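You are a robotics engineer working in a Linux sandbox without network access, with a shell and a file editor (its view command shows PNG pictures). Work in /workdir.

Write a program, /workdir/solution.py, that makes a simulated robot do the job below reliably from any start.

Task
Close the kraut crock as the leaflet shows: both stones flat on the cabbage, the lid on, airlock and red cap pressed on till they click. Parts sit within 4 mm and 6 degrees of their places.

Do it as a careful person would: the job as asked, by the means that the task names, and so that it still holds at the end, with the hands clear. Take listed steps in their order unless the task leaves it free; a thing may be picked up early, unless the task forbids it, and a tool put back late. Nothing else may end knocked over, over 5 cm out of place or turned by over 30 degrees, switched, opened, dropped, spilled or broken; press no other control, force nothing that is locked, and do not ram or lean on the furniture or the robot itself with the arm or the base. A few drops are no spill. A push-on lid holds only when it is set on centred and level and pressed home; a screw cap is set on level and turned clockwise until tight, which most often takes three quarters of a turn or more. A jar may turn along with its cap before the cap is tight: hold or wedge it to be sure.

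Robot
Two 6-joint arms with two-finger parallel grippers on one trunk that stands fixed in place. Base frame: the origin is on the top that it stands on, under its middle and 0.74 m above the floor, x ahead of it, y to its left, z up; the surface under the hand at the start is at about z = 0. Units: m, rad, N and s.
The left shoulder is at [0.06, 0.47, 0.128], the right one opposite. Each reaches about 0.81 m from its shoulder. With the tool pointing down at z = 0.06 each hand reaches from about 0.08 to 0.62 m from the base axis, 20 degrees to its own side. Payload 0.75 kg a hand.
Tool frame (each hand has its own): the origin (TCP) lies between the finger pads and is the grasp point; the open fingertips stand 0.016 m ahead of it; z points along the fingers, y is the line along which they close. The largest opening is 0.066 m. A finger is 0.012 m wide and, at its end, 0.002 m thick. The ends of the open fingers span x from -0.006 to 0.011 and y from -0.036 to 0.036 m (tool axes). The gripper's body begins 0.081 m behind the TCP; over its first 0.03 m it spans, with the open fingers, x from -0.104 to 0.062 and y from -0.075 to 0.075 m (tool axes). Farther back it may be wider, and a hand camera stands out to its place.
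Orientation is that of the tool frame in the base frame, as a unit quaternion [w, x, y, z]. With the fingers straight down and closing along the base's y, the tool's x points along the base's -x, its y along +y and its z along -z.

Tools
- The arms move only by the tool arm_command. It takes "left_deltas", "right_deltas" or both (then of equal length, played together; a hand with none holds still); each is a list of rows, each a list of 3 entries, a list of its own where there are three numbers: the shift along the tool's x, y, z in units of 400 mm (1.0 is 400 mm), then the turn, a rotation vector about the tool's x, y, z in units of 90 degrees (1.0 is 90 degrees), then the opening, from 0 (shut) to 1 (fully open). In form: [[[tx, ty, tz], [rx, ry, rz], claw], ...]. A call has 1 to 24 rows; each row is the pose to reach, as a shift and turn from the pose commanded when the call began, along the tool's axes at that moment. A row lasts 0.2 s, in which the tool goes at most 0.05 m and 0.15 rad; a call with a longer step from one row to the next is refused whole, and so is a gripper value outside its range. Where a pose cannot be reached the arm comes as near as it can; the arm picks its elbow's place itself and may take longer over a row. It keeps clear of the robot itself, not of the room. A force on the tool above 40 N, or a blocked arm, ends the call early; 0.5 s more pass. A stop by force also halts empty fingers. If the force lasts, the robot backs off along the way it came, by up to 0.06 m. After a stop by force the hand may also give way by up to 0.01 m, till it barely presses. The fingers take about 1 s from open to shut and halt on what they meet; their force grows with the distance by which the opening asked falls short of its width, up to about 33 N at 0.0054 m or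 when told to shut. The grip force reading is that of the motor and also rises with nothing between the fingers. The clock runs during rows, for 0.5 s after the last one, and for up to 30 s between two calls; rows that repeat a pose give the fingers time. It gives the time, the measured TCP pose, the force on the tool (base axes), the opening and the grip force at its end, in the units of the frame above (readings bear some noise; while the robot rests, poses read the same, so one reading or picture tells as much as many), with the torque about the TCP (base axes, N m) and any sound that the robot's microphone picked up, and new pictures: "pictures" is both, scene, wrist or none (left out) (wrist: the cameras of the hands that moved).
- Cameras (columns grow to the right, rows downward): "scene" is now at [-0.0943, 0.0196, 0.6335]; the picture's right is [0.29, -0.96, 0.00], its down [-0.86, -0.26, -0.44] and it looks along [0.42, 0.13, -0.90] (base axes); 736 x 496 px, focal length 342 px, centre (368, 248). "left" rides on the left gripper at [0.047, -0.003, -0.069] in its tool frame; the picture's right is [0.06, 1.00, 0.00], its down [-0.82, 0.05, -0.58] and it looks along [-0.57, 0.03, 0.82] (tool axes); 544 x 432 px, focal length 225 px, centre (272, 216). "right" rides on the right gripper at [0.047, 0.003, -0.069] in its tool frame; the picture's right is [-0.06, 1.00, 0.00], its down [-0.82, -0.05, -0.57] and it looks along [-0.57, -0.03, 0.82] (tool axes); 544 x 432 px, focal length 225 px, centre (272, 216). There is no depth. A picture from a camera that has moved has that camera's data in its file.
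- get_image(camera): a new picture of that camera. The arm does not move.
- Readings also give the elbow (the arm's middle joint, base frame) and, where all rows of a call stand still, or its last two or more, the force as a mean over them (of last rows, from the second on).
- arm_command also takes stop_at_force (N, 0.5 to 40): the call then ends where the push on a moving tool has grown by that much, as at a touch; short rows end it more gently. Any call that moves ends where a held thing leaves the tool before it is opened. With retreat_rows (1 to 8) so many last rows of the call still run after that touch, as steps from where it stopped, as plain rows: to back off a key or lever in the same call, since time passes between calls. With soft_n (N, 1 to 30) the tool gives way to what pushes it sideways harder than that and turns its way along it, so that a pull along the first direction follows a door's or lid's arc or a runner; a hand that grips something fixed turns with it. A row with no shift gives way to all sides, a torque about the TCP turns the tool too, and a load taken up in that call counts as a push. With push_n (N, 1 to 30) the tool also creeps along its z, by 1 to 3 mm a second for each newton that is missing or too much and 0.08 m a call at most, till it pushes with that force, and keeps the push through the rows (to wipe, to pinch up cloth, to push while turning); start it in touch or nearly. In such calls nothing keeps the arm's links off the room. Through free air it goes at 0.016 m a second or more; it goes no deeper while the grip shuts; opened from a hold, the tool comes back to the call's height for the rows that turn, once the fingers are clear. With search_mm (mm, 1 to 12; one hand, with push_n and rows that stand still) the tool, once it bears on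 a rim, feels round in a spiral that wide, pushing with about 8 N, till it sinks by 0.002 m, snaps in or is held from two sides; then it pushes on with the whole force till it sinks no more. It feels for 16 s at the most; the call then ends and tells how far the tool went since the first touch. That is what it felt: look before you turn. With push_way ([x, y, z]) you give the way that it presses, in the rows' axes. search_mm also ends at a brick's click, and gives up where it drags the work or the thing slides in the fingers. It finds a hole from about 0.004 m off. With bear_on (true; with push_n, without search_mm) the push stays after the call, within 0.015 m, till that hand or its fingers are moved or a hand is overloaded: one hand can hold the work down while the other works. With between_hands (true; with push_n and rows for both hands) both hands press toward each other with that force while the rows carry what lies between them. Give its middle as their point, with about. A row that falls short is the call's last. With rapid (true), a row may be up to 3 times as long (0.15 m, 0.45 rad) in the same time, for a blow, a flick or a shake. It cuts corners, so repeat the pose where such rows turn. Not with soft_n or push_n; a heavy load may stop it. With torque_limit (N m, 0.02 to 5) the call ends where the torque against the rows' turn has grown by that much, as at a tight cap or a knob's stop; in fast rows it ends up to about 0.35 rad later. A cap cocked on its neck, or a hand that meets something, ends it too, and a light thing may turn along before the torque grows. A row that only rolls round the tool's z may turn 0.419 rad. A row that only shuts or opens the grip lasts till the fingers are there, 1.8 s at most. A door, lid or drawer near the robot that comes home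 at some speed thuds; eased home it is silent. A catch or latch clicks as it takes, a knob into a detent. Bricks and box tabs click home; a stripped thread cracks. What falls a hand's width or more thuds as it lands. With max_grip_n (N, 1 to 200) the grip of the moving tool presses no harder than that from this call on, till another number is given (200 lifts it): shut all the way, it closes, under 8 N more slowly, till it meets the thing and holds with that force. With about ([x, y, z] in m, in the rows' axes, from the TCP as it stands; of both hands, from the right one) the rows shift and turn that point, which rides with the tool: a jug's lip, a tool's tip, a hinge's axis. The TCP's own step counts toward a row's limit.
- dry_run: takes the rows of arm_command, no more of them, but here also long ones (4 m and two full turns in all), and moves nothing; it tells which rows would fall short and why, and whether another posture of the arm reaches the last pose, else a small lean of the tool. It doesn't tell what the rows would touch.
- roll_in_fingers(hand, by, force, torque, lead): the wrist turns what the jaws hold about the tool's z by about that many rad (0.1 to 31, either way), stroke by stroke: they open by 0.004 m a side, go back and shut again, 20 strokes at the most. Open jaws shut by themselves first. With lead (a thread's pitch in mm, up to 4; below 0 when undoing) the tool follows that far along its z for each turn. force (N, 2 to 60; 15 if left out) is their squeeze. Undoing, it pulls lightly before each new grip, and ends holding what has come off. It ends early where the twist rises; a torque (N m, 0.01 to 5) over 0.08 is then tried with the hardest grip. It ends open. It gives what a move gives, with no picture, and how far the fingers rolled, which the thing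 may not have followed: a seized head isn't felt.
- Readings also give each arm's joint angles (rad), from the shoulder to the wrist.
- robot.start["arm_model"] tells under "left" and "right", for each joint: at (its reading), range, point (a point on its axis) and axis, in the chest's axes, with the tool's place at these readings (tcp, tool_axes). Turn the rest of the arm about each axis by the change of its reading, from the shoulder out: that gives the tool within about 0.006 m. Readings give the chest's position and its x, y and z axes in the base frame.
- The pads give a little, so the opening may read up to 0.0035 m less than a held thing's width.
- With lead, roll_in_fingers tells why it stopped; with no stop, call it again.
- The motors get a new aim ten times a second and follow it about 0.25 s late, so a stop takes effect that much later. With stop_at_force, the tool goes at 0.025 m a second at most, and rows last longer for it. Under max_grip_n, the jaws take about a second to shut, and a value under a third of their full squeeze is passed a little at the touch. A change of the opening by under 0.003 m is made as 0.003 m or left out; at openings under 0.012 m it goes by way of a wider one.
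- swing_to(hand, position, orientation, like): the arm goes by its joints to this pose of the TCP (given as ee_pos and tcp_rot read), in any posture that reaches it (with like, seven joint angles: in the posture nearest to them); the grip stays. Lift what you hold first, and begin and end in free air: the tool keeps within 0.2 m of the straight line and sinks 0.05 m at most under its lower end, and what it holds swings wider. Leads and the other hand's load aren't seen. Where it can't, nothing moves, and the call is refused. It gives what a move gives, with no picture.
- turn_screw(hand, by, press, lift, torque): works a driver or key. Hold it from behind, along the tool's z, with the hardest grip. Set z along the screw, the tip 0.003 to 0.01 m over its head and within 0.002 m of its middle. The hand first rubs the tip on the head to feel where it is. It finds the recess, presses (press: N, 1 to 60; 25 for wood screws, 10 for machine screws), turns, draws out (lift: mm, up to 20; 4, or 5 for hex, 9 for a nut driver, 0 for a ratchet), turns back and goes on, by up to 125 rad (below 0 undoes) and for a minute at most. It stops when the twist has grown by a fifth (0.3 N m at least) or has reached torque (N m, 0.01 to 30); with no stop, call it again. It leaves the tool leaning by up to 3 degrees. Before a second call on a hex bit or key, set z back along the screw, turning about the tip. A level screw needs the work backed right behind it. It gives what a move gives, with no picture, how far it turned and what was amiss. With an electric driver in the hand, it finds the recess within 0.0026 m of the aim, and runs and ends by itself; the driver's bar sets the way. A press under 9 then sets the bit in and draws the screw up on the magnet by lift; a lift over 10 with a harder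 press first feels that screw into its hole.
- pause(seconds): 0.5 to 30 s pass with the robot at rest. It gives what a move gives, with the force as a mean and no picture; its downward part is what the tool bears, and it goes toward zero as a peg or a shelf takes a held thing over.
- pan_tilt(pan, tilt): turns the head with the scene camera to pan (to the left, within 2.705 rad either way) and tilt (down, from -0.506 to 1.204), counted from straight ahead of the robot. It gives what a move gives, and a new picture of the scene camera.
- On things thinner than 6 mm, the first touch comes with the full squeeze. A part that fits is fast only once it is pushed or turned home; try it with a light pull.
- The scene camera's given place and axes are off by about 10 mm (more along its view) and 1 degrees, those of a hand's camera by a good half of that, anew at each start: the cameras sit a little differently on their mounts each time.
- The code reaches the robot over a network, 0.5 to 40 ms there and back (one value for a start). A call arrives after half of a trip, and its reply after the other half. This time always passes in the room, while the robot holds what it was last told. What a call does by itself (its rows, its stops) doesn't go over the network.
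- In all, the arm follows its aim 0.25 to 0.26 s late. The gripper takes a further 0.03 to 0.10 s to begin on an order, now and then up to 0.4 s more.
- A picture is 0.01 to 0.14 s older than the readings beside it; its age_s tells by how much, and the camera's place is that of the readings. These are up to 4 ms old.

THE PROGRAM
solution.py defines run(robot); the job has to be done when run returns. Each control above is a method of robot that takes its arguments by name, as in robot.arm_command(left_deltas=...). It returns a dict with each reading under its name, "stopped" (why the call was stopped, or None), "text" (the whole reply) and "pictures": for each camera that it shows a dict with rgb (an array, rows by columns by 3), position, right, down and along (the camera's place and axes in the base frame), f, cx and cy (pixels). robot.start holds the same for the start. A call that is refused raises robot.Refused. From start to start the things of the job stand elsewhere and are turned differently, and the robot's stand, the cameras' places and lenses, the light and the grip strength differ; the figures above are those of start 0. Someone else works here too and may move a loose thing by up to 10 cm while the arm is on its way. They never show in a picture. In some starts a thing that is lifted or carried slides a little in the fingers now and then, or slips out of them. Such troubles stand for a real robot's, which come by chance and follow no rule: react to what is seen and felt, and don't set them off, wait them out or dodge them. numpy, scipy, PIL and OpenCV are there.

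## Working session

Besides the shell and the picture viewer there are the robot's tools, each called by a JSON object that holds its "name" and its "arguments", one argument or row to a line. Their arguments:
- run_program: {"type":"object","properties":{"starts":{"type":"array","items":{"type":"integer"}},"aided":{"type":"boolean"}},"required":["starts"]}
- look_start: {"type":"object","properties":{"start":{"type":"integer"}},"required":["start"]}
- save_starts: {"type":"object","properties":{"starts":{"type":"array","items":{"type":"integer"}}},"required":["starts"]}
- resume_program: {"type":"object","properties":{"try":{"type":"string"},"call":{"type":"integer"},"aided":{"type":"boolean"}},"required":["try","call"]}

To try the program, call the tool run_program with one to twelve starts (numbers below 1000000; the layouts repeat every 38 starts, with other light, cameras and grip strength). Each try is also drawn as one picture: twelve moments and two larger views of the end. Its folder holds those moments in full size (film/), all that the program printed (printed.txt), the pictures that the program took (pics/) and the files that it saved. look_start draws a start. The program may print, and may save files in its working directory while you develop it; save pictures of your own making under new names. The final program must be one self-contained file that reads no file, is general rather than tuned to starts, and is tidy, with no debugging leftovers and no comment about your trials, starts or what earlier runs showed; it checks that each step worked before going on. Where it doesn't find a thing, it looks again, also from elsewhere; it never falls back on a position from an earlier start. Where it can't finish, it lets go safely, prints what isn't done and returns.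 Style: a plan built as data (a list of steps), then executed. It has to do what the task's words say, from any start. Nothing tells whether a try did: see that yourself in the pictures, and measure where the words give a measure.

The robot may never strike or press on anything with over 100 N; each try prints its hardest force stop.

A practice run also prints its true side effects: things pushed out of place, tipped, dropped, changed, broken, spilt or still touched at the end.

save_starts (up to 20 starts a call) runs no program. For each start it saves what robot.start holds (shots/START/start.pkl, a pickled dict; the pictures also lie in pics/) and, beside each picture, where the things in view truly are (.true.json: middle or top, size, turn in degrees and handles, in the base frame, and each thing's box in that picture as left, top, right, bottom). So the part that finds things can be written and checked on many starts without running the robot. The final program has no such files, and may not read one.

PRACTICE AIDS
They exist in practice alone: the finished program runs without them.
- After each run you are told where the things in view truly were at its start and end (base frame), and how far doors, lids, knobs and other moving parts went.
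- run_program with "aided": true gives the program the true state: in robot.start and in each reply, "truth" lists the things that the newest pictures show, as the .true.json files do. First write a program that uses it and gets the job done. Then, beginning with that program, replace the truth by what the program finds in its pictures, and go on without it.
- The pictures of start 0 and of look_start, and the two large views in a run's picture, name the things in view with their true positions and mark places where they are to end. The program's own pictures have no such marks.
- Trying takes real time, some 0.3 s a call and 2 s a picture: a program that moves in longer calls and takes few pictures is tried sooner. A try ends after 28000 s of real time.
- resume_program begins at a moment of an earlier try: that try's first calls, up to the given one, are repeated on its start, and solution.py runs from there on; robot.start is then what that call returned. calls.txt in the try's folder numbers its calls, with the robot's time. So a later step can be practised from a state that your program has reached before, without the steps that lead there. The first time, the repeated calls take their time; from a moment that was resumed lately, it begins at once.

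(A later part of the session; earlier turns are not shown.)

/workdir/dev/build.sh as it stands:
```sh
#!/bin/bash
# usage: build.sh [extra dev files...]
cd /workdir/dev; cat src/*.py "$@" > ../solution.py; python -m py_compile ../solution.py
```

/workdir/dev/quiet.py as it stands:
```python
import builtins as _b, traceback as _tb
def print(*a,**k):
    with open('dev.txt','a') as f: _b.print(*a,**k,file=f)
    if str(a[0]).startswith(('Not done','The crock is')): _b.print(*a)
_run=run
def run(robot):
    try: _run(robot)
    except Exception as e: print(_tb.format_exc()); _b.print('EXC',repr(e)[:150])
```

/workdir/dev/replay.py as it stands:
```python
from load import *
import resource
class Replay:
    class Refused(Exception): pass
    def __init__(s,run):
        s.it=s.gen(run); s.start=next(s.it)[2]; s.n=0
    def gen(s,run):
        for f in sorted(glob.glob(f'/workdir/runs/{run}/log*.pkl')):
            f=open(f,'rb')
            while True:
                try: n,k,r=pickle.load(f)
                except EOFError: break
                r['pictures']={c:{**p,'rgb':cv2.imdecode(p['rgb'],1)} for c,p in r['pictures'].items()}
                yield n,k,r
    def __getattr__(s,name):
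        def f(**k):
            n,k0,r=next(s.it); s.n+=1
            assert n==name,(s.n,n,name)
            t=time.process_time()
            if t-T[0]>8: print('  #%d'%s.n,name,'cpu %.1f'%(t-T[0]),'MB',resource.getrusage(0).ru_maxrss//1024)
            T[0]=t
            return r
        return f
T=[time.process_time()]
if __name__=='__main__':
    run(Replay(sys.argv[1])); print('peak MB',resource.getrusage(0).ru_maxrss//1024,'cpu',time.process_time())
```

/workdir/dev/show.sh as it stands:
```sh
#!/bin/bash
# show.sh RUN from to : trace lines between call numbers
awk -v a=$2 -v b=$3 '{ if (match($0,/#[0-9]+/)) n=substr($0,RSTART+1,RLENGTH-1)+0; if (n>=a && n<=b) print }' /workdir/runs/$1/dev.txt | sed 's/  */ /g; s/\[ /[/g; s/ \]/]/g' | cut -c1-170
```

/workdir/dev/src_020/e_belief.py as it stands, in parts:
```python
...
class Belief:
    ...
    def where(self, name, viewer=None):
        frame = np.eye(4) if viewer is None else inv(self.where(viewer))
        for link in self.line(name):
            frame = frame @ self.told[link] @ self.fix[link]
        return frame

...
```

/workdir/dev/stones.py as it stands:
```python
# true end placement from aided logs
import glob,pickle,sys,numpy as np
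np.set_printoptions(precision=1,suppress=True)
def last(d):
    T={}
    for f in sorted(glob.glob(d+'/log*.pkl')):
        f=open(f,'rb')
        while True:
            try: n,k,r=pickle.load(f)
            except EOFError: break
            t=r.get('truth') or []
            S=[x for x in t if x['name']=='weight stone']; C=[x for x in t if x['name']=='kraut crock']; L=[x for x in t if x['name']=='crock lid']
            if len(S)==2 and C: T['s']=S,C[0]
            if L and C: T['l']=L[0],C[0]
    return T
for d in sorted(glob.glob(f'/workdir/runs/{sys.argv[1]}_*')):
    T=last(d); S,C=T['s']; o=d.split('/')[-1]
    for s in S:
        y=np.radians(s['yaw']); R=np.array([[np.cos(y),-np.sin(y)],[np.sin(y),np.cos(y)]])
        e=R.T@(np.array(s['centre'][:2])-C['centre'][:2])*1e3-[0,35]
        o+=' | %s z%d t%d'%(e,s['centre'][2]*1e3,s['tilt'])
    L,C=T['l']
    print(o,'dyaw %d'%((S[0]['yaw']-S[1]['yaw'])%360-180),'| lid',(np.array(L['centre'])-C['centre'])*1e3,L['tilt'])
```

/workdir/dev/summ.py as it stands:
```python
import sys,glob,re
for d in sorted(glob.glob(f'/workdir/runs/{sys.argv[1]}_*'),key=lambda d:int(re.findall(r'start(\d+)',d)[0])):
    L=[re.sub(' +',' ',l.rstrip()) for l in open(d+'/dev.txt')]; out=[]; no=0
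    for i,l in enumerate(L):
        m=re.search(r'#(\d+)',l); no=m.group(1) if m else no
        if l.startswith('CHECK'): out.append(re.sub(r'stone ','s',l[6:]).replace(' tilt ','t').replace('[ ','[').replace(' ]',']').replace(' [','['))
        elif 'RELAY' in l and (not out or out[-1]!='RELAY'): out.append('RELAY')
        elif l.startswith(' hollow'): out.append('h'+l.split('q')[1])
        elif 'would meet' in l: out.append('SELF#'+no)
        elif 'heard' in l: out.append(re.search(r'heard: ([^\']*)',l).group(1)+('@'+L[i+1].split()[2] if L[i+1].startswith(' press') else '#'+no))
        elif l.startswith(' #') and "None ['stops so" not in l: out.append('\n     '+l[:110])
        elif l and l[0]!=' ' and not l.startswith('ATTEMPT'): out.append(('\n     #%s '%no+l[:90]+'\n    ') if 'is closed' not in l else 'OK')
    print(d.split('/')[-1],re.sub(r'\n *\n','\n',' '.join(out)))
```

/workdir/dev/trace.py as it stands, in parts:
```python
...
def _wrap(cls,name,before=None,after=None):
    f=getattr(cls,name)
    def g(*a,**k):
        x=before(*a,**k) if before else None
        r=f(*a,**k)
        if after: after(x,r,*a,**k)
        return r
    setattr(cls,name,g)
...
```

View /tmp/s.png

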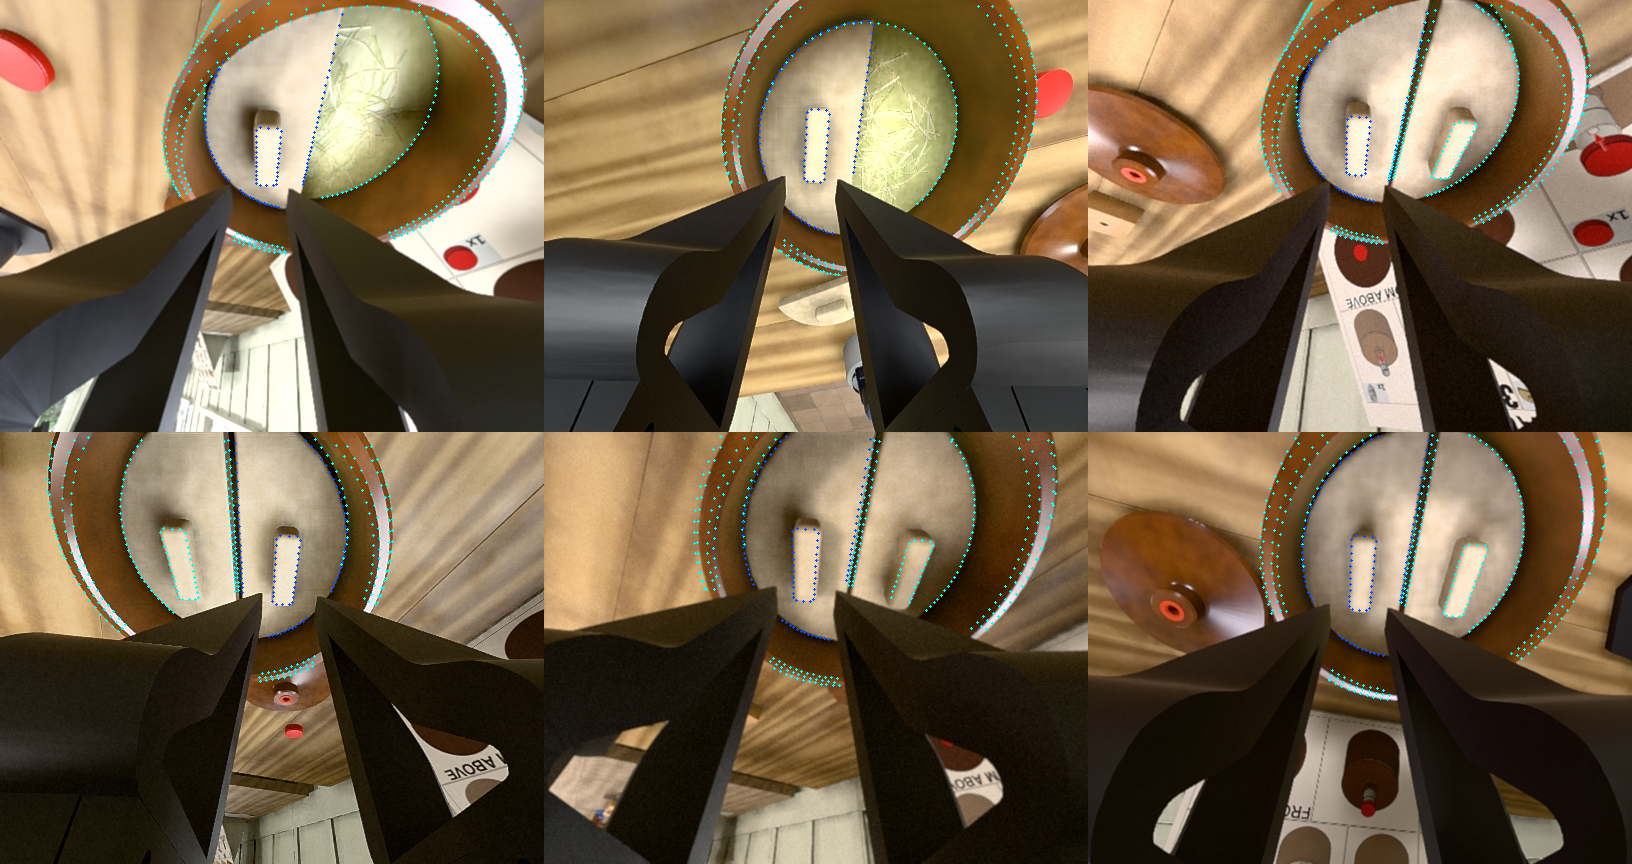

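```bash
cd /workdir/dev; cat >> trace.py <<'E'
_wrap(World,'match_near',before=lambda w,s,n,sc:w.belief.where(n,s.camera),after=lambda g,r,*a:_M.__setitem__(0,(r,g)))
E
./build.sh dbg.py trace.py quiet.py
```

```text
(no output)
```

{"name": "run_program", "arguments": {
  "starts": [1010,1019,2000,2001,2002,2003,2004,2005,2006,2007,2008,2009],
  "aided": true
}}

```text
start 1010: the program ran to its end; ended at 354 s after 213 calls; force stops 0; side effects: none; picture: runs/022_start1010/film.png
truly, at the start (base frame, m): kraut crock middle [0.412, -0.005, 0.063], turned -85.0 degrees; weight stone middle [0.212, 0.078, 0.017], turned 104.0 degrees; weight stone middle [0.341, 0.297, 0.017], turned 25.0 degrees; crock lid middle [0.3, -0.263, 0.02], turned 177.0 degrees; airlock middle [0.08, -0.274, 0.016], turned 110.0 degrees; airlock cap middle [0.17, -0.077, 0.007], turned -175.0 degrees; kraut crock leaflet middle [0.622, -0.037, 0.133], turned -89.0 degrees; drilled block middle [0.294, -0.436, 0.014], turned -90.0 degrees
truly, at the end (base frame, m): kraut crock middle [0.412, -0.005, 0.063], turned -85.0 degrees; crock lid middle [0.41, -0.005, 0.137], turned -63.0 degrees; airlock middle [0.41, -0.005, 0.174], turned 177.0 degrees; airlock cap middle [0.41, -0.005, 0.209], turned 97.0 degrees; drilled block middle [0.294, -0.436, 0.014], turned -90.0 degrees
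The crock is closed.

start 1019: the program ran to its end; ended at 199 s after 111 calls; force stops 0; side effects: none; picture: runs/022_start1019/film.png
truly, at the start (base frame, m): kraut crock middle [0.413, -0.009, 0.063], turned 90.0 degrees; weight stone middle [0.211, -0.086, 0.017], turned -67.0 degrees; weight stone middle [0.401, -0.299, 0.017], turned -55.0 degrees; crock lid middle [0.062, 0.199, 0.02], turned 166.0 degrees; airlock middle [0.235, 0.205, 0.016], turned 78.0 degrees; airlock cap middle [0.356, 0.355, 0.007], turned 136.0 degrees; drilled block middle [0.167, 0.358, 0.014], turned 94.0 degrees
truly, at the end (base frame, m): kraut crock middle [0.413, -0.009, 0.063], turned 90.0 degrees; weight stone middle [0.415, 0.028, 0.089], turned -1.0 degrees; weight stone middle [0.401, -0.299, 0.017], turned -55.0 degrees; crock lid middle [0.062, 0.199, 0.02], turned 166.0 degrees; airlock middle [0.235, 0.205, 0.016], turned 78.0 degrees; airlock cap middle [0.356, 0.355, 0.007], turned 136.0 degrees; drilled block middle [0.167, 0.358, 0.014], turned 94.0 degrees
Not done: stone 2, lid, airlock, cap

start 2000: the program ran to its end; ended at 390 s after 225 calls; force stops 0; side effects: none; picture: runs/022_start2000/film.png
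truly, at the start (base frame, m): kraut crock middle [0.251, 0.007, 0.063], turned -1.0 degrees; weight stone middle [0.098, 0.278, 0.017], turned 12.0 degrees; weight stone middle [0.328, 0.365, 0.017], turned 120.0 degrees; crock lid middle [0.432, -0.138, 0.02], turned -12.0 degrees; airlock middle [0.168, -0.363, 0.016], turned 75.0 degrees; airlock cap middle [0.199, -0.185, 0.007], turned 129.0 degrees; drilled block middle [0.282, -0.352, 0.014], turned -109.0 degrees; kraut crock leaflet middle [0.652, -0.018, 0.133], turned -93.0 degrees
truly, at the end (base frame, m): kraut crock middle [0.25, 0.005, 0.063], turned 0.0 degrees; crock lid middle [0.251, 0.005, 0.137], turned -33.0 degrees; airlock middle [0.251, 0.005, 0.174], turned 32.0 degrees; airlock cap middle [0.251, 0.005, 0.209], turned 52.0 degrees; drilled block middle [0.282, -0.352, 0.014], turned -109.0 degrees
The crock is closed.

start 2001: the program ran to its end; ended at 371 s after 222 calls; force stops 0; side effects: none; picture: runs/022_start2001/film.png
truly, at the start (base frame, m): kraut crock middle [0.187, 0.119, 0.063], turned -86.0 degrees; weight stone middle [0.047, 0.312, 0.017], turned 164.0 degrees; weight stone middle [0.295, 0.359, 0.017], turned 129.0 degrees; crock lid middle [0.217, -0.102, 0.02], turned -93.0 degrees; airlock middle [0.307, -0.248, 0.016], turned -96.0 degrees; airlock cap middle [0.026, -0.26, 0.007], turned -67.0 degrees; drilled block middle [0.236, -0.24, 0.014], turned -96.0 degrees; kraut crock leaflet middle [0.563, 0.119, 0.133], turned -85.0 degrees
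truly, at the end (base frame, m): kraut crock middle [0.187, 0.119, 0.063], turned -86.0 degrees; crock lid middle [0.188, 0.118, 0.137], turned -34.0 degrees; airlock middle [0.188, 0.118, 0.174], turned -75.0 degrees; airlock cap middle [0.188, 0.118, 0.209], turned 173.0 degrees; drilled block middle [0.236, -0.24, 0.014], turned -96.0 degrees
The crock is closed.

start 2002: the program ran to its end; ended at 301 s after 178 calls; force stops 0; side effects: none; picture: runs/022_start2002/film.png
truly, at the start (base frame, m): kraut crock middle [0.142, 0.132, 0.063], turned -170.0 degrees; weight stone middle [-0.031, 0.264, 0.017], turned -61.0 degrees; weight stone middle [0.274, 0.337, 0.017], turned 94.0 degrees; crock lid middle [0.263, -0.048, 0.02], turned 5.0 degrees; airlock middle [0.329, -0.283, 0.016], turned -154.0 degrees; airlock cap middle [0.099, -0.266, 0.007], turned 26.0 degrees; kraut crock leaflet middle [0.49, 0.201, 0.133], turned -84.0 degrees; drilled block middle [0.231, -0.221, 0.014], turned -85.0 degrees
truly, at the end (base frame, m): kraut crock middle [0.142, 0.132, 0.063], turned -170.0 degrees; crock lid middle [0.142, 0.13, 0.137], turned 92.0 degrees; airlock middle [0.142, 0.13, 0.174], turned -56.0 degrees; airlock cap middle [0.142, 0.13, 0.209], turned 129.0 degrees; drilled block middle [0.231, -0.221, 0.014], turned -85.0 degrees; kraut crock leaflet middle [0.49, 0.201, 0.133], turned -84.0 degrees
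The crock is closed.

start 2003: the program ran to its end; ended at 313 s after 188 calls; force stops 0; side effects: none; picture: runs/022_start2003/film.png
truly, at the start (base frame, m): kraut crock middle [0.36, -0.054, 0.063], turned 143.0 degrees; weight stone middle [0.385, 0.15, 0.017], turned -72.0 degrees; weight stone middle [0.191, 0.274, 0.017], turned -144.0 degrees; crock lid middle [0.309, -0.272, 0.02], turned -86.0 degrees; airlock middle [0.386, -0.42, 0.016], turned 55.0 degrees; airlock cap middle [0.157, -0.268, 0.007], turned -42.0 degrees; drilled block middle [0.29, -0.429, 0.014], turned -92.0 degrees; kraut crock leaflet middle [0.623, -0.094, 0.133], turned -103.0 degrees
truly, at the end (base frame, m): kraut crock middle [0.36, -0.054, 0.063], turned 143.0 degrees; weight stone middle [0.388, -0.035, 0.089], turned -60.0 degrees; weight stone middle [0.327, -0.07, 0.089], turned 120.0 degrees; crock lid middle [0.359, -0.055, 0.137], turned -171.0 degrees; airlock middle [0.359, -0.055, 0.174], turned -178.0 degrees; airlock cap middle [0.359, -0.055, 0.209], turned -165.0 degrees; drilled block middle [0.29, -0.429, 0.014], turned -92.0 degrees
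The crock is closed.

start 2004: the program ran to its end; ended at 356 s after 223 calls; force stops 0; side effects: none; picture: runs/022_start2004/film.png
truly, at the start (base frame, m): kraut crock middle [0.304, -0.093, 0.063], turned -97.0 degrees; weight stone middle [0.184, 0.104, 0.017], turned -149.0 degrees; weight stone middle [0.221, 0.267, 0.017], turned 34.0 degrees; crock lid middle [0.396, -0.327, 0.02], turned -68.0 degrees; airlock middle [0.099, -0.26, 0.016], turned -106.0 degrees; airlock cap middle [0.173, -0.403, 0.007], turned -88.0 degrees; drilled block middle [0.315, -0.486, 0.014], turned -83.0 degrees; kraut crock leaflet middle [0.596, -0.102, 0.133], turned -80.0 degrees
truly, at the end (base frame, m): kraut crock middle [0.303, -0.09, 0.063], turned -98.0 degrees; weight stone middle [0.337, -0.091, 0.089], turned -90.0 degrees; weight stone middle [0.267, -0.086, 0.089], turned 89.0 degrees; crock lid middle [0.302, -0.092, 0.137], turned 68.0 degrees; airlock middle [0.302, -0.092, 0.174], turned 179.0 degrees; airlock cap middle [0.302, -0.092, 0.209], turned 48.0 degrees; drilled block middle [0.315, -0.486, 0.014], turned -83.0 degrees
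The crock is closed.

start 2005: the program ran to its end; ended at 280 s after 165 calls; force stops 0; side effects: none; picture: runs/022_start2005/film.png
truly, at the start (base frame, m): kraut crock middle [0.214, 0.02, 0.063], turned -23.0 degrees; weight stone middle [0.337, 0.406, 0.017], turned -34.0 degrees; weight stone middle [0.202, 0.277, 0.017], turned -92.0 degrees; crock lid middle [0.358, -0.201, 0.02], turned -81.0 degrees; airlock middle [0.186, -0.31, 0.016], turned 171.0 degrees; airlock cap middle [0.186, -0.146, 0.007], turned -23.0 degrees; drilled block middle [0.283, -0.356, 0.014], turned -90.0 degrees; kraut crock leaflet middle [0.627, 0.024, 0.133], turned -98.0 degrees
truly, at the end (base frame, m): kraut crock middle [0.214, 0.02, 0.063], turned -23.0 degrees; weight stone middle [0.197, -0.01, 0.089], turned 150.0 degrees; weight stone middle [0.233, 0.049, 0.089], turned -30.0 degrees; crock lid middle [0.216, 0.019, 0.137], turned 69.0 degrees; airlock middle [0.216, 0.019, 0.174], turned -47.0 degrees; airlock cap middle [0.216, 0.019, 0.209], turned -68.0 degrees; drilled block middle [0.283, -0.356, 0.014], turned -90.0 degrees
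The crock is closed.

start 2006: the program ran to its end; ended at 452 s after 252 calls; force stops 0; side effects: none; picture: runs/022_start2006/film.png
truly, at the start (base frame, m): kraut crock middle [0.401, -0.13, 0.063], turned 93.0 degrees; weight stone middle [0.275, 0.076, 0.017], turned 1.0 degrees; weight stone middle [0.441, 0.066, 0.017], turned 106.0 degrees; crock lid middle [0.149, -0.147, 0.02], turned 74.0 degrees; airlock middle [0.285, -0.495, 0.016], turned -3.0 degrees; airlock cap middle [0.104, -0.342, 0.007], turned 7.0 degrees; drilled block middle [0.298, -0.366, 0.014], turned -90.0 degrees; kraut crock leaflet middle [0.608, -0.113, 0.133], turned -90.0 degrees
truly, at the end (base frame, m): kraut crock middle [0.401, -0.13, 0.063], turned 93.0 degrees; crock lid middle [0.399, -0.13, 0.137], turned 161.0 degrees; airlock middle [0.399, -0.13, 0.174], turned 101.0 degrees; airlock cap middle [0.399, -0.13, 0.209], turned 98.0 degrees; drilled block middle [0.298, -0.366, 0.014], turned -90.0 degrees
The crock is closed.

start 2007: the program ran to its end; ended at 130 s after 81 calls; force stops 0; side effects: none; picture: runs/022_start2007/film.png
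truly, at the start (base frame, m): kraut crock middle [0.413, -0.009, 0.063], turned 90.0 degrees; weight stone middle [0.211, -0.086, 0.017], turned -67.0 degrees; weight stone middle [0.401, -0.299, 0.017], turned -55.0 degrees; crock lid middle [0.062, 0.199, 0.02], turned 166.0 degrees; airlock middle [0.235, 0.205, 0.016], turned 78.0 degrees; airlock cap middle [0.356, 0.355, 0.007], turned 136.0 degrees; drilled block middle [0.167, 0.358, 0.014], turned 94.0 degrees
truly, at the end (base frame, m): kraut crock middle [0.413, -0.009, 0.063], turned 90.0 degrees; weight stone middle [0.444, -0.028, 0.089], turned -120.0 degrees; weight stone middle [0.401, -0.299, 0.017], turned -55.0 degrees; crock lid middle [0.062, 0.199, 0.02], turned 166.0 degrees; airlock middle [0.235, 0.205, 0.016], turned 78.0 degrees; airlock cap middle [0.356, 0.355, 0.007], turned 136.0 degrees; drilled block middle [0.167, 0.358, 0.014], turned 94.0 degrees
Not done: stone 2, lid, airlock, cap

start 2008: the program ran to its end; ended at 310 s after 187 calls; force stops 0; side effects: none; picture: runs/022_start2008/film.png
truly, at the start (base frame, m): kraut crock middle [0.399, 0.001, 0.063], turned 88.0 degrees; weight stone middle [0.214, 0.157, 0.017], turned -10.0 degrees; weight stone middle [0.239, 0.325, 0.017], turned 10.0 degrees; crock lid middle [0.19, -0.121, 0.02], turned -88.0 degrees; airlock middle [0.453, -0.243, 0.016], turned -108.0 degrees; airlock cap middle [0.059, -0.224, 0.007], turned -78.0 degrees; drilled block middle [0.332, -0.377, 0.014], turned -87.0 degrees; kraut crock leaflet middle [0.657, -0.087, 0.133], turned -81.0 degrees
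truly, at the end (base frame, m): kraut crock middle [0.399, 0.001, 0.063], turned 88.0 degrees; weight stone middle [0.429, 0.022, 0.089], turned -60.0 degrees; weight stone middle [0.369, -0.013, 0.089], turned 119.0 degrees; crock lid middle [0.399, 0.0, 0.137], turned 1.0 degrees; airlock middle [0.399, 0.0, 0.174], turned -168.0 degrees; airlock cap middle [0.399, 0.0, 0.209], turned 100.0 degrees; drilled block middle [0.332, -0.377, 0.014], turned -87.0 degrees
The crock is closed.

start 2009: the program ran to its end; ended at 297 s after 173 calls; force stops 0; side effects: none; picture: runs/022_start2009/film.png
truly, at the start (base frame, m): kraut crock middle [0.18, 0.073, 0.063], turned 177.0 degrees; weight stone middle [0.152, 0.23, 0.017], turned 3.0 degrees; weight stone middle [0.383, 0.193, 0.017], turned -176.0 degrees; crock lid middle [0.175, -0.116, 0.02], turned -83.0 degrees; airlock middle [0.409, -0.323, 0.016], turned -30.0 degrees; airlock cap middle [0.196, -0.321, 0.007], turned 23.0 degrees; drilled block middle [0.291, -0.281, 0.014], turned -89.0 degrees; kraut crock leaflet middle [0.626, 0.162, 0.133], turned -88.0 degrees
truly, at the end (base frame, m): kraut crock middle [0.18, 0.073, 0.063], turned 177.0 degrees; crock lid middle [0.18, 0.071, 0.137], turned -142.0 degrees; airlock middle [0.18, 0.071, 0.174], turned -60.0 degrees; airlock cap middle [0.18, 0.071, 0.209], turned -82.0 degrees; drilled block middle [0.291, -0.281, 0.014], turned -89.0 degrees
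The crock is closed.
```

```bash
cd /workdir/dev; python summ.py 022 | cut -c1-200; ./show.sh 022_start2007 0 12 | cut -c1-150
```

```text
022_start1010 s1[-0.4 -0.6 -0.4]t0.9 s2[0.1 0.2 -0.]t0.8 lid[-0.9 0.6 0.3]t0.4 RELAY snap@18 h0.36 cap[0.2 -0.1 -0.6]t0.1 snap@14 OK
022_start1019 
     #11 stone 1: the stone 1 is not seen where it should be
     s1[4.1 2.5 -1.]t1.0 
     #47 stone 1: the stone 1 does not sit right
     s1[1.7 2.2 0.]t0.7 
     #61 stone 2: no hand can bring the stone 2 to its seat
     #69 stone 2: no hand can bring the stone 2 to its seat
     #77 stone 2: no hand can bring the stone 2 to its seat
     #82 stone 2: no hand gets there
     #87 stone 2: no hand gets there
     #92 stone 2: no hand gets there
      #96 arm_command None ['right hand out of reach, approached as far as the arm can: row 4 (row 4: joint 5 at it 
     #98 stone 2: no hand gets there
      #102 arm_command None ['right hand out of reach, approached as far as the arm can: row 1 (row 1: joint 5 at i 
     #104 stone 2: no hand gets there
      #108 arm_command None ['right hand out of reach, approached as far as the arm can: row 1 (row 1: joint 5 at i 
     #111 Not done: stone 2, lid, airlock, cap
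    
022_start2000 s1[-0.2 0.5 0.2]t0.1 s2[0.2 -0.5 1.]t1.0 lid[-1.9 -3.3 -0.1]t0.3 
     #90 lid: the lid does not sit right
     lid[-2.4 -3.1 1.1]t0.3 lid[-0.8 0.2 1.5]t0.2 RELAY snap@15 h0.27 cap[-0.6 0. -0.4]t0.4 snap@24 OK
022_start2001 RELAY s1[1.1 1.5 -0.9]t0.8 
     #69 stone 2: the stone 2 is not seen where it should be
     s2[1.4 0.2 -0.7]t0.2 lid[0. 0.2 2.2]t0.3 snap@18 h0.29 cap[-0.4 -0.1 -0.6]t0.2 snap@14 OK
022_start2002 s1[-0.8 -0.5 -0.7]t0.3 s2[-1.8 -0.8 0.1]t0.4 lid[-0.9 0.3 1.8]t0.4 snap@15 h0.39 cap[-0. -0.1 -0.2]t0.6 snap@19 OK
022_start2003 s1[-1.2 0.3 -0.5]t0.2 s2[-0.7 -0.1 -0.7]t0.3 
     #86 lid: the lid is not seen where it should be
     lid[-0.6 0.6 1.3]t0.3 snap@15 h0.31 snap@12 OK
022_start2004 s1[-0.5 0.3 -0.]t0.7 s2[-0.6 1. 0.5]t0.4 lid[-0.4 0.4 0.5]t0.0 snap@18 
     #155 cap: the cap is not seen where it should be
     h0.12 
     #183 cap: the right hand does not get to its place
     h0.17 cap[-0.8 0.8 -1.5]t1.8 snap@14 OK
022_start2005 
     #11 stone 1: the stone 1 is not seen where it should be
     s1[0.3 0.4 -0.4]t1.1 s2[1.3 -1.7 -0.3]t0.6 lid[0.3 1. 1.9]t0.7 snap@15 h0.39 snap@15 OK
022_start2006 s1[1.1 0.2 -0.5]t0.5 RELAY 
     #64 stone 2: the stone 2 is not seen where it should be
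      #79 arm_command stopped in row 6 (right hand): the held thing left the tool; the commanded pose is now the me 
     #79 stone 2: the right hand was stopped: stopped in row 6 (right hand): the held thing left th
     s2[1.5 2. -0.6]t0.6 lid[-0.3 0.1 -0.3]t0.3 RELAY snap@15 h0.21 cap[0.7 0. -2.7]t0.3 snap@28 OK
022_start2007 s1[1.2 0.2 -0.5]t0.6 
     #37 stone 2: no hand can bring the stone 2 to its seat
     #42 stone 2: no hand gets there
     #47 stone 2: no hand gets there
     #52 stone 2: no hand gets there
     #57 stone 2: no hand gets there
      #61 arm_command None ['right hand out of reach, approached as far as the arm can: row 3 (row 3: joint 5 at it 
     #63 stone 2: no hand gets there
      #67 arm_command None ['right hand out of reach, approached as far as the arm can: row 2 (row 2: joint 5 at it 
     #69 stone 2: no hand gets there
      #73 arm_command None ['right hand out of reach, approached as far as the arm can: row 2 (row 2: joint 5 at it 
     #75 stone 2: no hand gets there
      #79 arm_command None ['right hand out of reach, approached as far as the arm can: row 2 (row 2: joint 5 at it 
     #81 Not done: stone 2, lid, airlock, cap
    
022_start2008 s1[1.2 1.3 -0.6]t0.7 s2[-0.2 1.5 0.3]t1.1 lid[-0.5 -0.2 0.8]t0.4 snap@18 
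     #141 cap: the cap is not seen where it should be
     h0.28 cap[0.2 -0.3 -0.3]t0.6 snap@24 OK
022_start2009 s1[-0. -0.3 -0.6]t1.1 s2[-0.3 0.4 0.8]t0.6 lid[-0.2 -1. 2.4]t0.1 snap@18 h0.31 cap[-0.5 -0.4 -0.6]t0.6 snap@24 OK
 calibrate left q0.96
 travel #2 l [280.2 470.9 280.2] [-0.0, -0.44, 1.83, -0.0, 1.76, -0.0] miss [2. -2. 2. 2. -2. 5.]
 calibrate right q0.99
 travel #4 r [279. -469.5 279.7] [0.0, -0.45, 1.83, 0.0, 1.76, -0.0] miss [-0. 3. -4. -2. 0. 1.]
ATTEMPT stone 1 #4 t 6.5 cpu 1
 find #5 s crock merit 1.61 q0.77 sh1.00 [412. -6. 62.5]
 find #5 s leaflet merit 0.78 q0.66 sh0.30 [360.9 -763.6 127.7]
 find #5 s lid merit 1.75 q0.79 sh1.00 [64. 204. 19.5]
 find #5 s stone 1 merit 1.88 q0.92 sh1.00 [210.9 -87. 17.]
 find #5 s stone 2 merit 1.74 q0.80 sh1.00 [397.3 -303.5 17.]
 find #5 s cap merit 1.91 q0.96 sh1.00 [352. 351. 7.]
 find #5 s airlock merit 1.61 q0.78 sh1.00 [232. 204. 16.]
 find #5 s block merit 1.80 q0.96 sh0.95 [166. 357. 14.]
 choose stone 1 right tool z [-0.13, 0.32, -0.94] 
 travel #6 r [213.9 -111.1 170.7] [1.02, -0.02, 1.83, 0.31, 1.14, -1.04] miss [1. -1. 4. 2. -4. -3.]
 see #7 r crock True q0.79 sh0.26 sur [0 0] [-5.1 -7.8 -11.6 0.4 -1. 0.7] true [413 -9 63] t0 err [-1.6 -4. -0.5]
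 see #7 r lid True q0.63 sh1.00 sur [2 2] [-12.6 5.1 5.5 -0.2 -1.7 0.9] true [62 199 20] t0 err [-3. 3.4 -0.5]
 see #7 r stone 1 True q0.88 sh0.78 sur [2 2] [1. 0.7 0.7 -0.3 -0.3 -0.3] true [211 -86 17] t0 err [-5.7 2.2 0.]
 see #7 r airlock True q0.84 sh0.32 sur [2 2] [-2.7 -0.2 0.4 0.2 -1.3 1.1] true [235 205 16] t90 err [-2.9 1.6 0.]
 see #7 r block True q0.95 sh1.00 sur [1 1] [1.8 -0.2 -4.1 -0.8 -0. 0.1] true [167 358 14] t0 err [-0.8 2.7 0.]
 find #7 r leaflet merit 0.97 q0.59 sh0.79 [203. 102.6 127.7]
 choose stone 1 right tool z [-0.13, 0.32, -0.94] 
 travel #8 r [211.5 -109.1 98.7] [1.03, 0.06, 1.98, 0.34, 0.9, -1.06] miss [5. -2. -3. -4. 4. 7.]
 see #9 r stone 1 True q0.82 sh0.92 sur [3 3] [0.2 0. 0.5 -0.2 -0.4 -0.7] true [211 -86 17] t0 err [-6.1 2.1 0.]
 move #10 r [204.2 -95.3 60.6] miss [0.3 -0.4 -0.4 -0.4 0.1 -0.2] F [-0.1 0.3 2.] o36.0
 see #11 r stone 1 True q0.70 sh0.70 sur [5 5] [0.1 -0.1 -0. -0.9 -0.6 -0.2] true [211 -86 17] t0 err [-5.8 1.2 0.]
 move #12 r [200.9 -87.3 34.3] miss [-0.2 0.2 0.9 0. -0.2 0.1] F [0.3 0.2 1.] o36.0
```

```bash
cd /workdir/dev; ./show.sh 022_start2007 30 48 | cut -c1-150; ./show.sh 022_start1019 52 62 | grep -v "True" | cut -c1-150
```

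```text
 press #30 0 miss [-0. 0. 0.1 0. -0. 0.] F [0.5 0.9 1.2] o13.6
 grip #31 22.0 -> 21.7 0.1
 move #32 r [427.5 -43.8 168.2] miss [-1.2 0.1 -1.4 -0.3 0.1 -0.] F [1. 0.8 -1.6] o21.7
 see #33 r stone 1 True q0.90 sh0.61 sur [1 1] [-0.1 0.2 1.8 -0.1 -0.2 -0.5] true [444 -28 89] t0 err [-1.3 0.7 -0.4]
 see #33 r crock True q0.84 sh0.54 sur [1 1] [-0.1 -0.6 -0.4 0.3 -0. -0.] true [413 -9 63] t0 err [-1.5 -0.5 -0.5]
CHECK stone 1 [1.2 0.2 -0.5] tilt 0.6
ATTEMPT stone 2 #33 t 57.6 cpu 16
 see #34 s crock True q0.73 sh0.88 sur [0 0] [0.3 0. 0.5 -0. 0.2 -0.1] true [413 -9 63] t0 err [-1.3 -0.6 -0.5]
 see #34 s lid True q0.79 sh1.00 sur [2 2] [1.4 -1.9 -4.6 0.6 -0.2 0.1] true [62 199 20] t0 err [-0.7 0.6 -0.5]
 see #34 s stone 2 True q0.76 sh1.00 sur [0 0] [1.1 -0.1 2.7 0.6 -0.2 -0.2] true [401 -299 17] t0 err [-1.9 -0.9 0.]
 see #34 s cap True q0.94 sh1.00 sur [0 0] [-2.2 -0. 5.3 -0.5 0.8 -0.5] true [356 355 7] t0 err [0.1 -0.4 0.]
 see #34 s airlock True q0.76 sh1.00 sur [1 1] [-2.6 0.9 6.5 0.2 -0. 0.6] true [235 205 16] t90 err [-1.6 -0.6 0.]
 see #34 s block True q0.96 sh0.95 sur [0 0] [-0.8 0.3 1.8 -0.7 0.5 -0.3] true [167 358 14] t0 err [-0.3 0.3 0.]
 find #34 s leaflet merit 0.73 q1.00 sh0.17 [-181.2 -127.8 127.7]
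 choose stone 2 right tool z [0.19, -0.28, -0.94] 
 travel #36 r [379.7 -284. 170.] [0.72, 0.06, 1.73, -0.37, 1.38, 1.82] miss [1. 4. -4. -3. -5. 2.]
 see #37 r stone 2 True q0.94 sh0.76 sur [1 1] [-1.2 0.4 -0.3 -0.6 0. 0.1] true [401 -299 17] t0 err [-2.7 0.1 0.]
 find #37 r leaflet merit 1.31 q0.96 sh0.52 [338.7 -213.2 127.7]
stone 2: no hand can bring the stone 2 to its seat
 grip #40 22.0 -> 21.7 0.2
 move #41 r [372.5 -267.3 216.8] miss [-0.6 -0.5 -1.4 -0.2 -0. 0.1] F [-0.4 -0.8 -2.1] o21.7
ATTEMPT stone 2 #41 t 73.3 cpu 19
 see #42 s crock True q0.75 sh0.69 sur [1 1] [0.6 0.5 0.7 -0.2 0.2 -0.2] true [413 -9 63] t0 err [-3.6 1.9 -0.5]
 see #42 s leaflet False q0.36 sh0.93 sur [] [-61.7 -2.6 0.9 -2.4 1. 0.] at [323.9 -213.3 127.7]
 see #42 s lid True q0.78 sh1.00 sur [2 2] [1.6 -2. -5.2 0.6 -0.4 0.2] true [62 199 20] t0 err [-2.4 4.9 -0.5]
 see #42 s stone 2 True q0.80 sh1.00 sur [0 0] [0.9 -0.4 2.1 0.4 -0. 0.3] true [401 -299 17] t0 err [-6.7 2.3 0.]
 see #42 s cap True q0.94 sh1.00 sur [0 0] [-1.6 0. 4. -0.2 0.9 -0.6] true [356 355 7] t0 err [-0.3 3. 0.]
 see #42 s airlock True q0.76 sh1.00 sur [1 1] [-2.2 0.6 5.6 0.2 -0.2 0.6] true [235 205 16] t90 err [-3. 3.1 0.]
 see #42 s block True q0.96 sh0.95 sur [0 0] [-0.6 0.2 1.2 -0.6 0.3 -0.2] true [167 358 14] t0 err [-1. 4.4 0.]
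 find #42 s leaflet merit 0.74 q0.68 sh0.26 [360.9 -763.6 127.7]
stone 2: no hand gets there
 grip #45 22.0 -> 21.7 0.1
 move #46 r [363.7 -253.3 262.6] miss [-0.2 -0.2 -1.1 -0.4 -0.1 0.4] F [-2.3 -1.8 -2.5] o21.7
ATTEMPT stone 2 #46 t 81.0 cpu 21
 see #47 s crock True q0.75 sh0.94 sur [0 0] [0.3 0.4 0.1 -0.1 0.1 -0.1] true [413 -9 63] t0 err [-3.8 2. -0.5]
 see #47 s lid True q0.78 sh1.00 sur [2 2] [1.5 -1.9 -4.8 0.6 -0.4 0.2] true [62 199 20] t0 err [-2.5 5.1 -0.5]
 see #47 s stone 2 True q0.80 sh1.00 sur [0 0] [0.8 -0.3 2. 0.4 -0.1 0.3] true [401 -299 17] t0 err [-6.6 2.3 0.]
 see #47 s cap True q0.94 sh1.00 sur [0 0] [-1.5 0.1 3.7 -0.1 0.9 -0.6] true [356 355 7] t0 err [-0.5 3.1 0.]
 see #47 s airlock True q0.76 sh1.00 sur [0 0] [-2.1 0.5 5.2 0.1 -0.1 0.5] true [235 205 16] t90 err [-3.2 3.2 0.]
 see #47 s block True q0.96 sh0.95 sur [0 0] [-0.5 0.3 1.2 -0.7 0.3 -0.2] true [167 358 14] t0 err [-1. 4.5 0.]
 find #47 s leaflet merit 0.75 q0.63 sh0.30 [360.9 -763.6 127.7]
stone 2: no hand gets there
 find #52 s leaflet merit 0.72 q1.00 sh0.16 [-181.2 -127.8 127.7]
 choose stone 1 left tool z [0.36, -0.0, -0.93] 
 travel #54 l [381. 27. 168.7] [1.05, 0.55, 0.99, -0.28, 1.39, -2.1] miss [4. -4. 6. -11. -2. 8.]
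 find #55 l leaflet merit 0.94 q0.70 sh0.37 [368.7 138.6 127.7]
CHECK stone 1 [1.7 2.2 0.] tilt 0.7
ATTEMPT stone 2 #56 t 99.8 cpu 24
 find #57 s leaflet merit 0.72 q1.00 sh0.16 [-181.2 -127.8 127.7]
 choose stone 2 right tool z [-0.2, 0.28, -0.94] 
 travel #59 l [281.2 468.7 278.9] [-0.01, -0.44, 1.82, 0.03, 1.73, -0.04] miss [4. -4. 2. -8. 5. 8.]
 travel #60 r [409.2 -319.2 169.8] [0.24, 0.15, 1.61, 0.31, 1.5, -1.91] miss [-0. -1. 1. -1. 1. -1.]
 find #61 r leaflet merit 1.55 q0.86 sh0.62 [383. -77. 127.7]
stone 2: no hand can bring the stone 2 to its seat
```

View /workdir/runs/022_start2007/film.png

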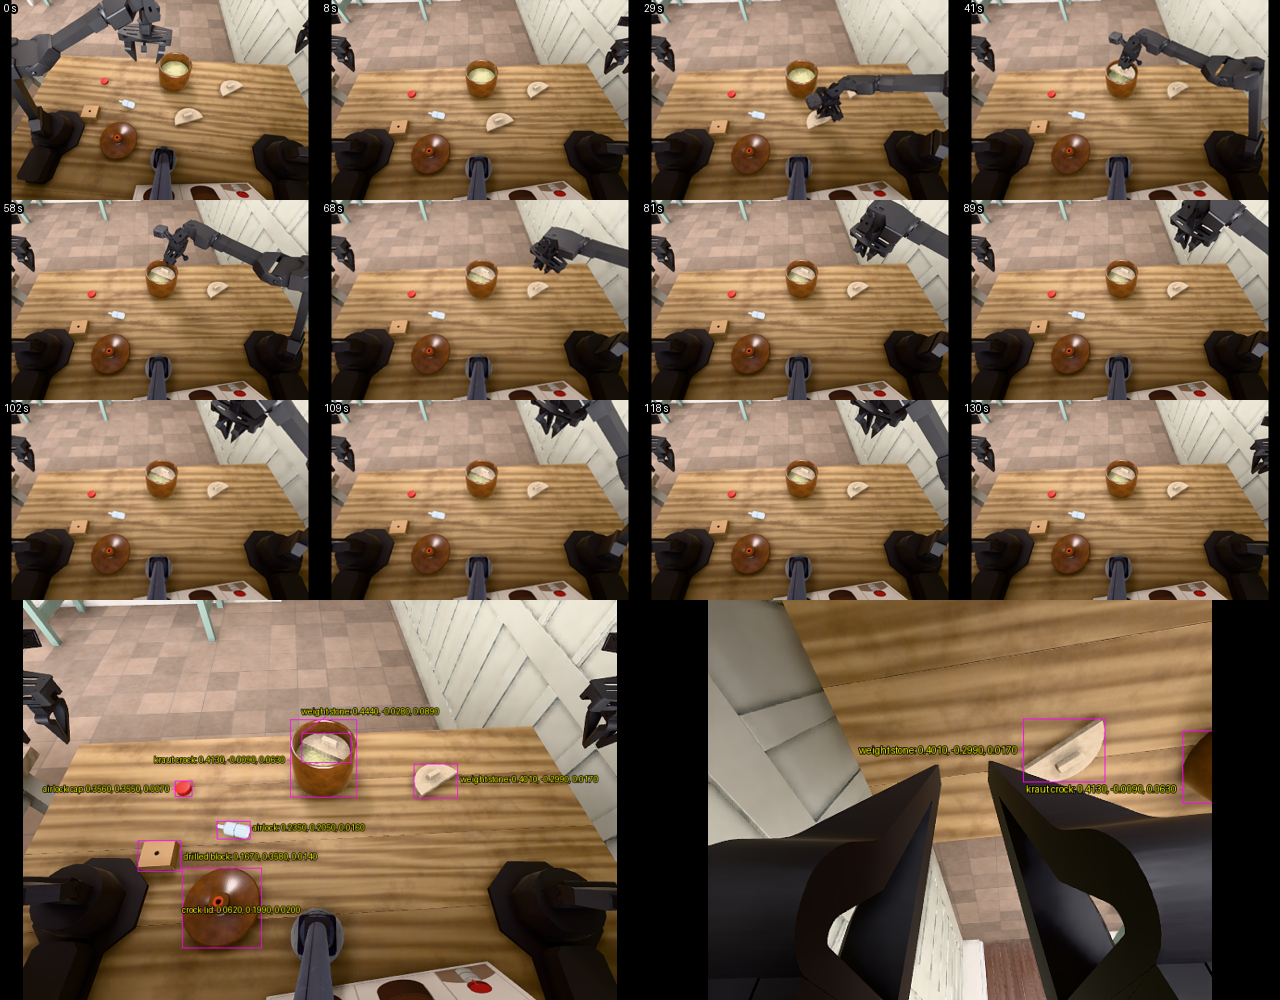

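```bash
cd /workdir/dev; ./show.sh 022_start2004 168 186 | grep -v " lid True" | cut -c1-150; grep -h "find.* s leaflet" ../runs/02[02]_*/dev.txt ../runs/019*/dev.txt | awk '{print $6,$7,$8}' | sort | uniq | tr '\n' ';'; echo; grep -h "see.*leaflet False" ../runs/02[02]_*/dev.txt ../runs/019*/dev.txt | cut -c1-60
```

```text
 see #168 r cap True q0.86 sh1.00 sur [5 5] [0.3 0.3 0.5 -1.2 0.6 0.3] true [109 -326 7] t0 err [7.5 -2.4 0.]
 grip #169 0.0 -> 38.0 33.0
 move #170 r [119. -326. 58.8] miss [0.4 -0.9 0.1 -0. -0.1 0.1] F [-0.2 0.8 -3.2] o38.0
 see #171 r cap True q0.82 sh0.77 sur [2 2] [-1.5 -0.6 0.1 -1.4 -2. -0.9] true [111 -328 48] t0 err [6.5 -2.6 -1.3]
 choose cap right tool z [-0.09, -0.16, -0.98] 
 see #172 r cap True q0.84 sh0.77 sur [0 0] [-0. -0. 0. -0.3 -0.1 -0.1] true [111 -328 48] t0 err [6.5 -2.6 -1.3]
 hollow False q0.12
 travel #174 r [300.8 -93.4 261.8] [0.91, 0.2, 1.21, 0.21, 1.62, 2.31] miss [-13. 5. -2. 4. -3. -5.]
 see #175 r cap True q0.80 sh0.77 sur [8 8] [0.3 -0.1 -0.6 -2. -1.2 -0.6] true [297 -88 251] t2 err [3.1 -0.8 -0.9]
 move #176 r [305.4 -95.7 235.8] miss [-0.9 0. 1. 0.2 -0.2 -0.2] F [2.6 3.3 2.] o38.0
 see #177 r cap True q0.86 sh0.77 sur [7 2] [0.9 4. 0.2 -27.3 4.7 1.7] true [300 -91 227] t4 err [4.4 -0.3 -1.3]
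 move #178 r [306.7 -99.9 232.2] miss [1.6 -1.9 2.4 0.3 -0.4 -0.2] F [2.6 1.8 0.3] o38.0
 see #179 r cap True q0.86 sh0.76 sur [1 1] [-0.2 0. -0.1 -0.4 -1.4 -1.7] true [303 -93 227] t31 err [3.5 0.1 -0.3]
 move #180 r [306.2 -100. 232.1] miss [2.9 -2.5 1.3 0.3 0.1 -0.1] F [3.6 1.8 2.2] o38.0
 see #181 r cap True q0.86 sh0.76 sur [0 0] [-0.2 0. 0.1 -0.2 -0.9 -1.] true [304 -93 227] t31 err [3.7 -0.5 -1.5]
 move #182 r [305.9 -100. 232.1] miss [2.9 -1.9 1.4 0.2 -0.4 -0.3] F [1.8 -0.2 2.7] o38.0
 see #183 r cap True q0.86 sh0.76 sur [1 1] [-0.2 0.1 -0.1 -0.4 -0.9 0.6] true [304 -92 228] t30 err [3.8 -1. -2.3]
cap: the right hand does not get to its place
 move #186 r [308.9 -101.9 263.5] miss [0.7 0.1 -1.2 -0. 0.2 -0.1] F [0.5 -0.3 -2.1] o38.0
ATTEMPT cap #186 t 291.8 cpu 63
0.62 q0.71 sh0.17;0.70 q1.00 sh0.16;0.71 q1.00 sh0.16;0.71 q1.00 sh0.17;0.72 q1.00 sh0.16;0.72 q1.00 sh0.17;0.73 q1.00 sh0.17;0.74 q0.68 sh0.26;0.75 q0.63 sh0.30;0.78 q0.59 sh0.34;0.78 q0.66 sh0.30;1.44 q0.85 sh0.86;1.46 q0.86 sh0.93;1.48 q0.89 sh0.92;1.49 q0.85 sh1.00;1.49 q0.90 sh1.00;1.50 q0.88 sh0.86;1.50 q0.88 sh0.91;1.50 q0.88 sh1.00;1.50 q0.89 sh0.86;1.50 q0.91 sh1.00;1.51 q0.87 sh0.91;1.51 q0.88 sh1.00;1.51 q0.89 sh0.92;1.52 q0.87 sh1.00;1.52 q0.88 sh0.90;1.52 q0.89 sh0.89;1.53 q0.86 sh0.92;1.53 q0.88 sh1.00;1.53 q0.89 sh0.94;1.53 q0.89 sh1.00;1.53 q0.90 sh0.93;1.53 q0.90 sh1.00;1.53 q0.91 sh1.00;1.54 q0.88 sh1.00;1.54 q0.90 sh0.93;1.54 q0.90 sh1.00;1.55 q0.87 sh1.00;1.55 q0.89 sh1.00;1.55 q0.90 sh1.00;1.56 q0.87 sh0.96;1.56 q0.90 sh1.00;
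    see #82 s leaflet False q0.26 sh0.97 sur [] [3.1 0.1 1.2
    see #42 s leaflet False q0.36 sh0.93 sur [] [-61.7  -2.6
```

```bash
cd /workdir/dev; grep -n " crock True\| lid True" ../runs/022_start2004/dev.txt | sed 's/  */ /g; s/\[ /[/g; s/sur.*true/true/' | awk '{k=$5 $10 $11 $12; if (k!=p[$5]) print; p[$5]=k}' | cut -c1-110 | tail -22
```

```text
16: see #8 r crock True q0.81 sh0.24 true [304 -93 63] t0 err [-0.1 -3.1 -0.5]
63: see #42 s lid True q0.73 sh1.00 true [396 -327 20] t0 err [3. 0.7 -0.5]
104: see #71 l crock True q0.65 sh0.16 true [303 -91 63] t0 err [1.3 0.7 -0.5]
108: see #73 l crock True q0.67 sh0.16 true [303 -90 63] t0 err [1.2 -0.2 -0.5]
142: see #94 r lid True q0.84 sh0.61 true [395 -328 60] t0 err [4.2 1.2 -0.3]
145: see #97 r lid True q0.86 sh0.61 true [302 -90 174] t1 err [1.5 -2. 0.4]
149: see #100 r lid True q0.84 sh0.60 true [303 -90 149] t0 err [1.6 -0.5 0.1]
158: see #108 r lid True q0.78 sh0.79 true [303 -90 137] t0 err [1.8 -1.3 0.3]
201: see #136 r lid True q0.82 sh0.51 true [303 -91 137] t0 err [2.3 0.4 -0.5]
204: see #138 r lid True q0.82 sh0.57 true [303 -90 137] t0 err [2.3 -0.6 -0.5]
232: see #160 s lid True q0.70 sh0.66 true [302 -91 137] t0 err [3.1 0.5 -0.5]
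260: see #179 r lid True q0.69 sh0.40 true [302 -90 137] t0 err [2.8 -1.1 -0.5]
303: see #211 r lid True q0.60 sh0.59 true [302 -92 137] t0 err [2.7 1.3 -0.5]
```

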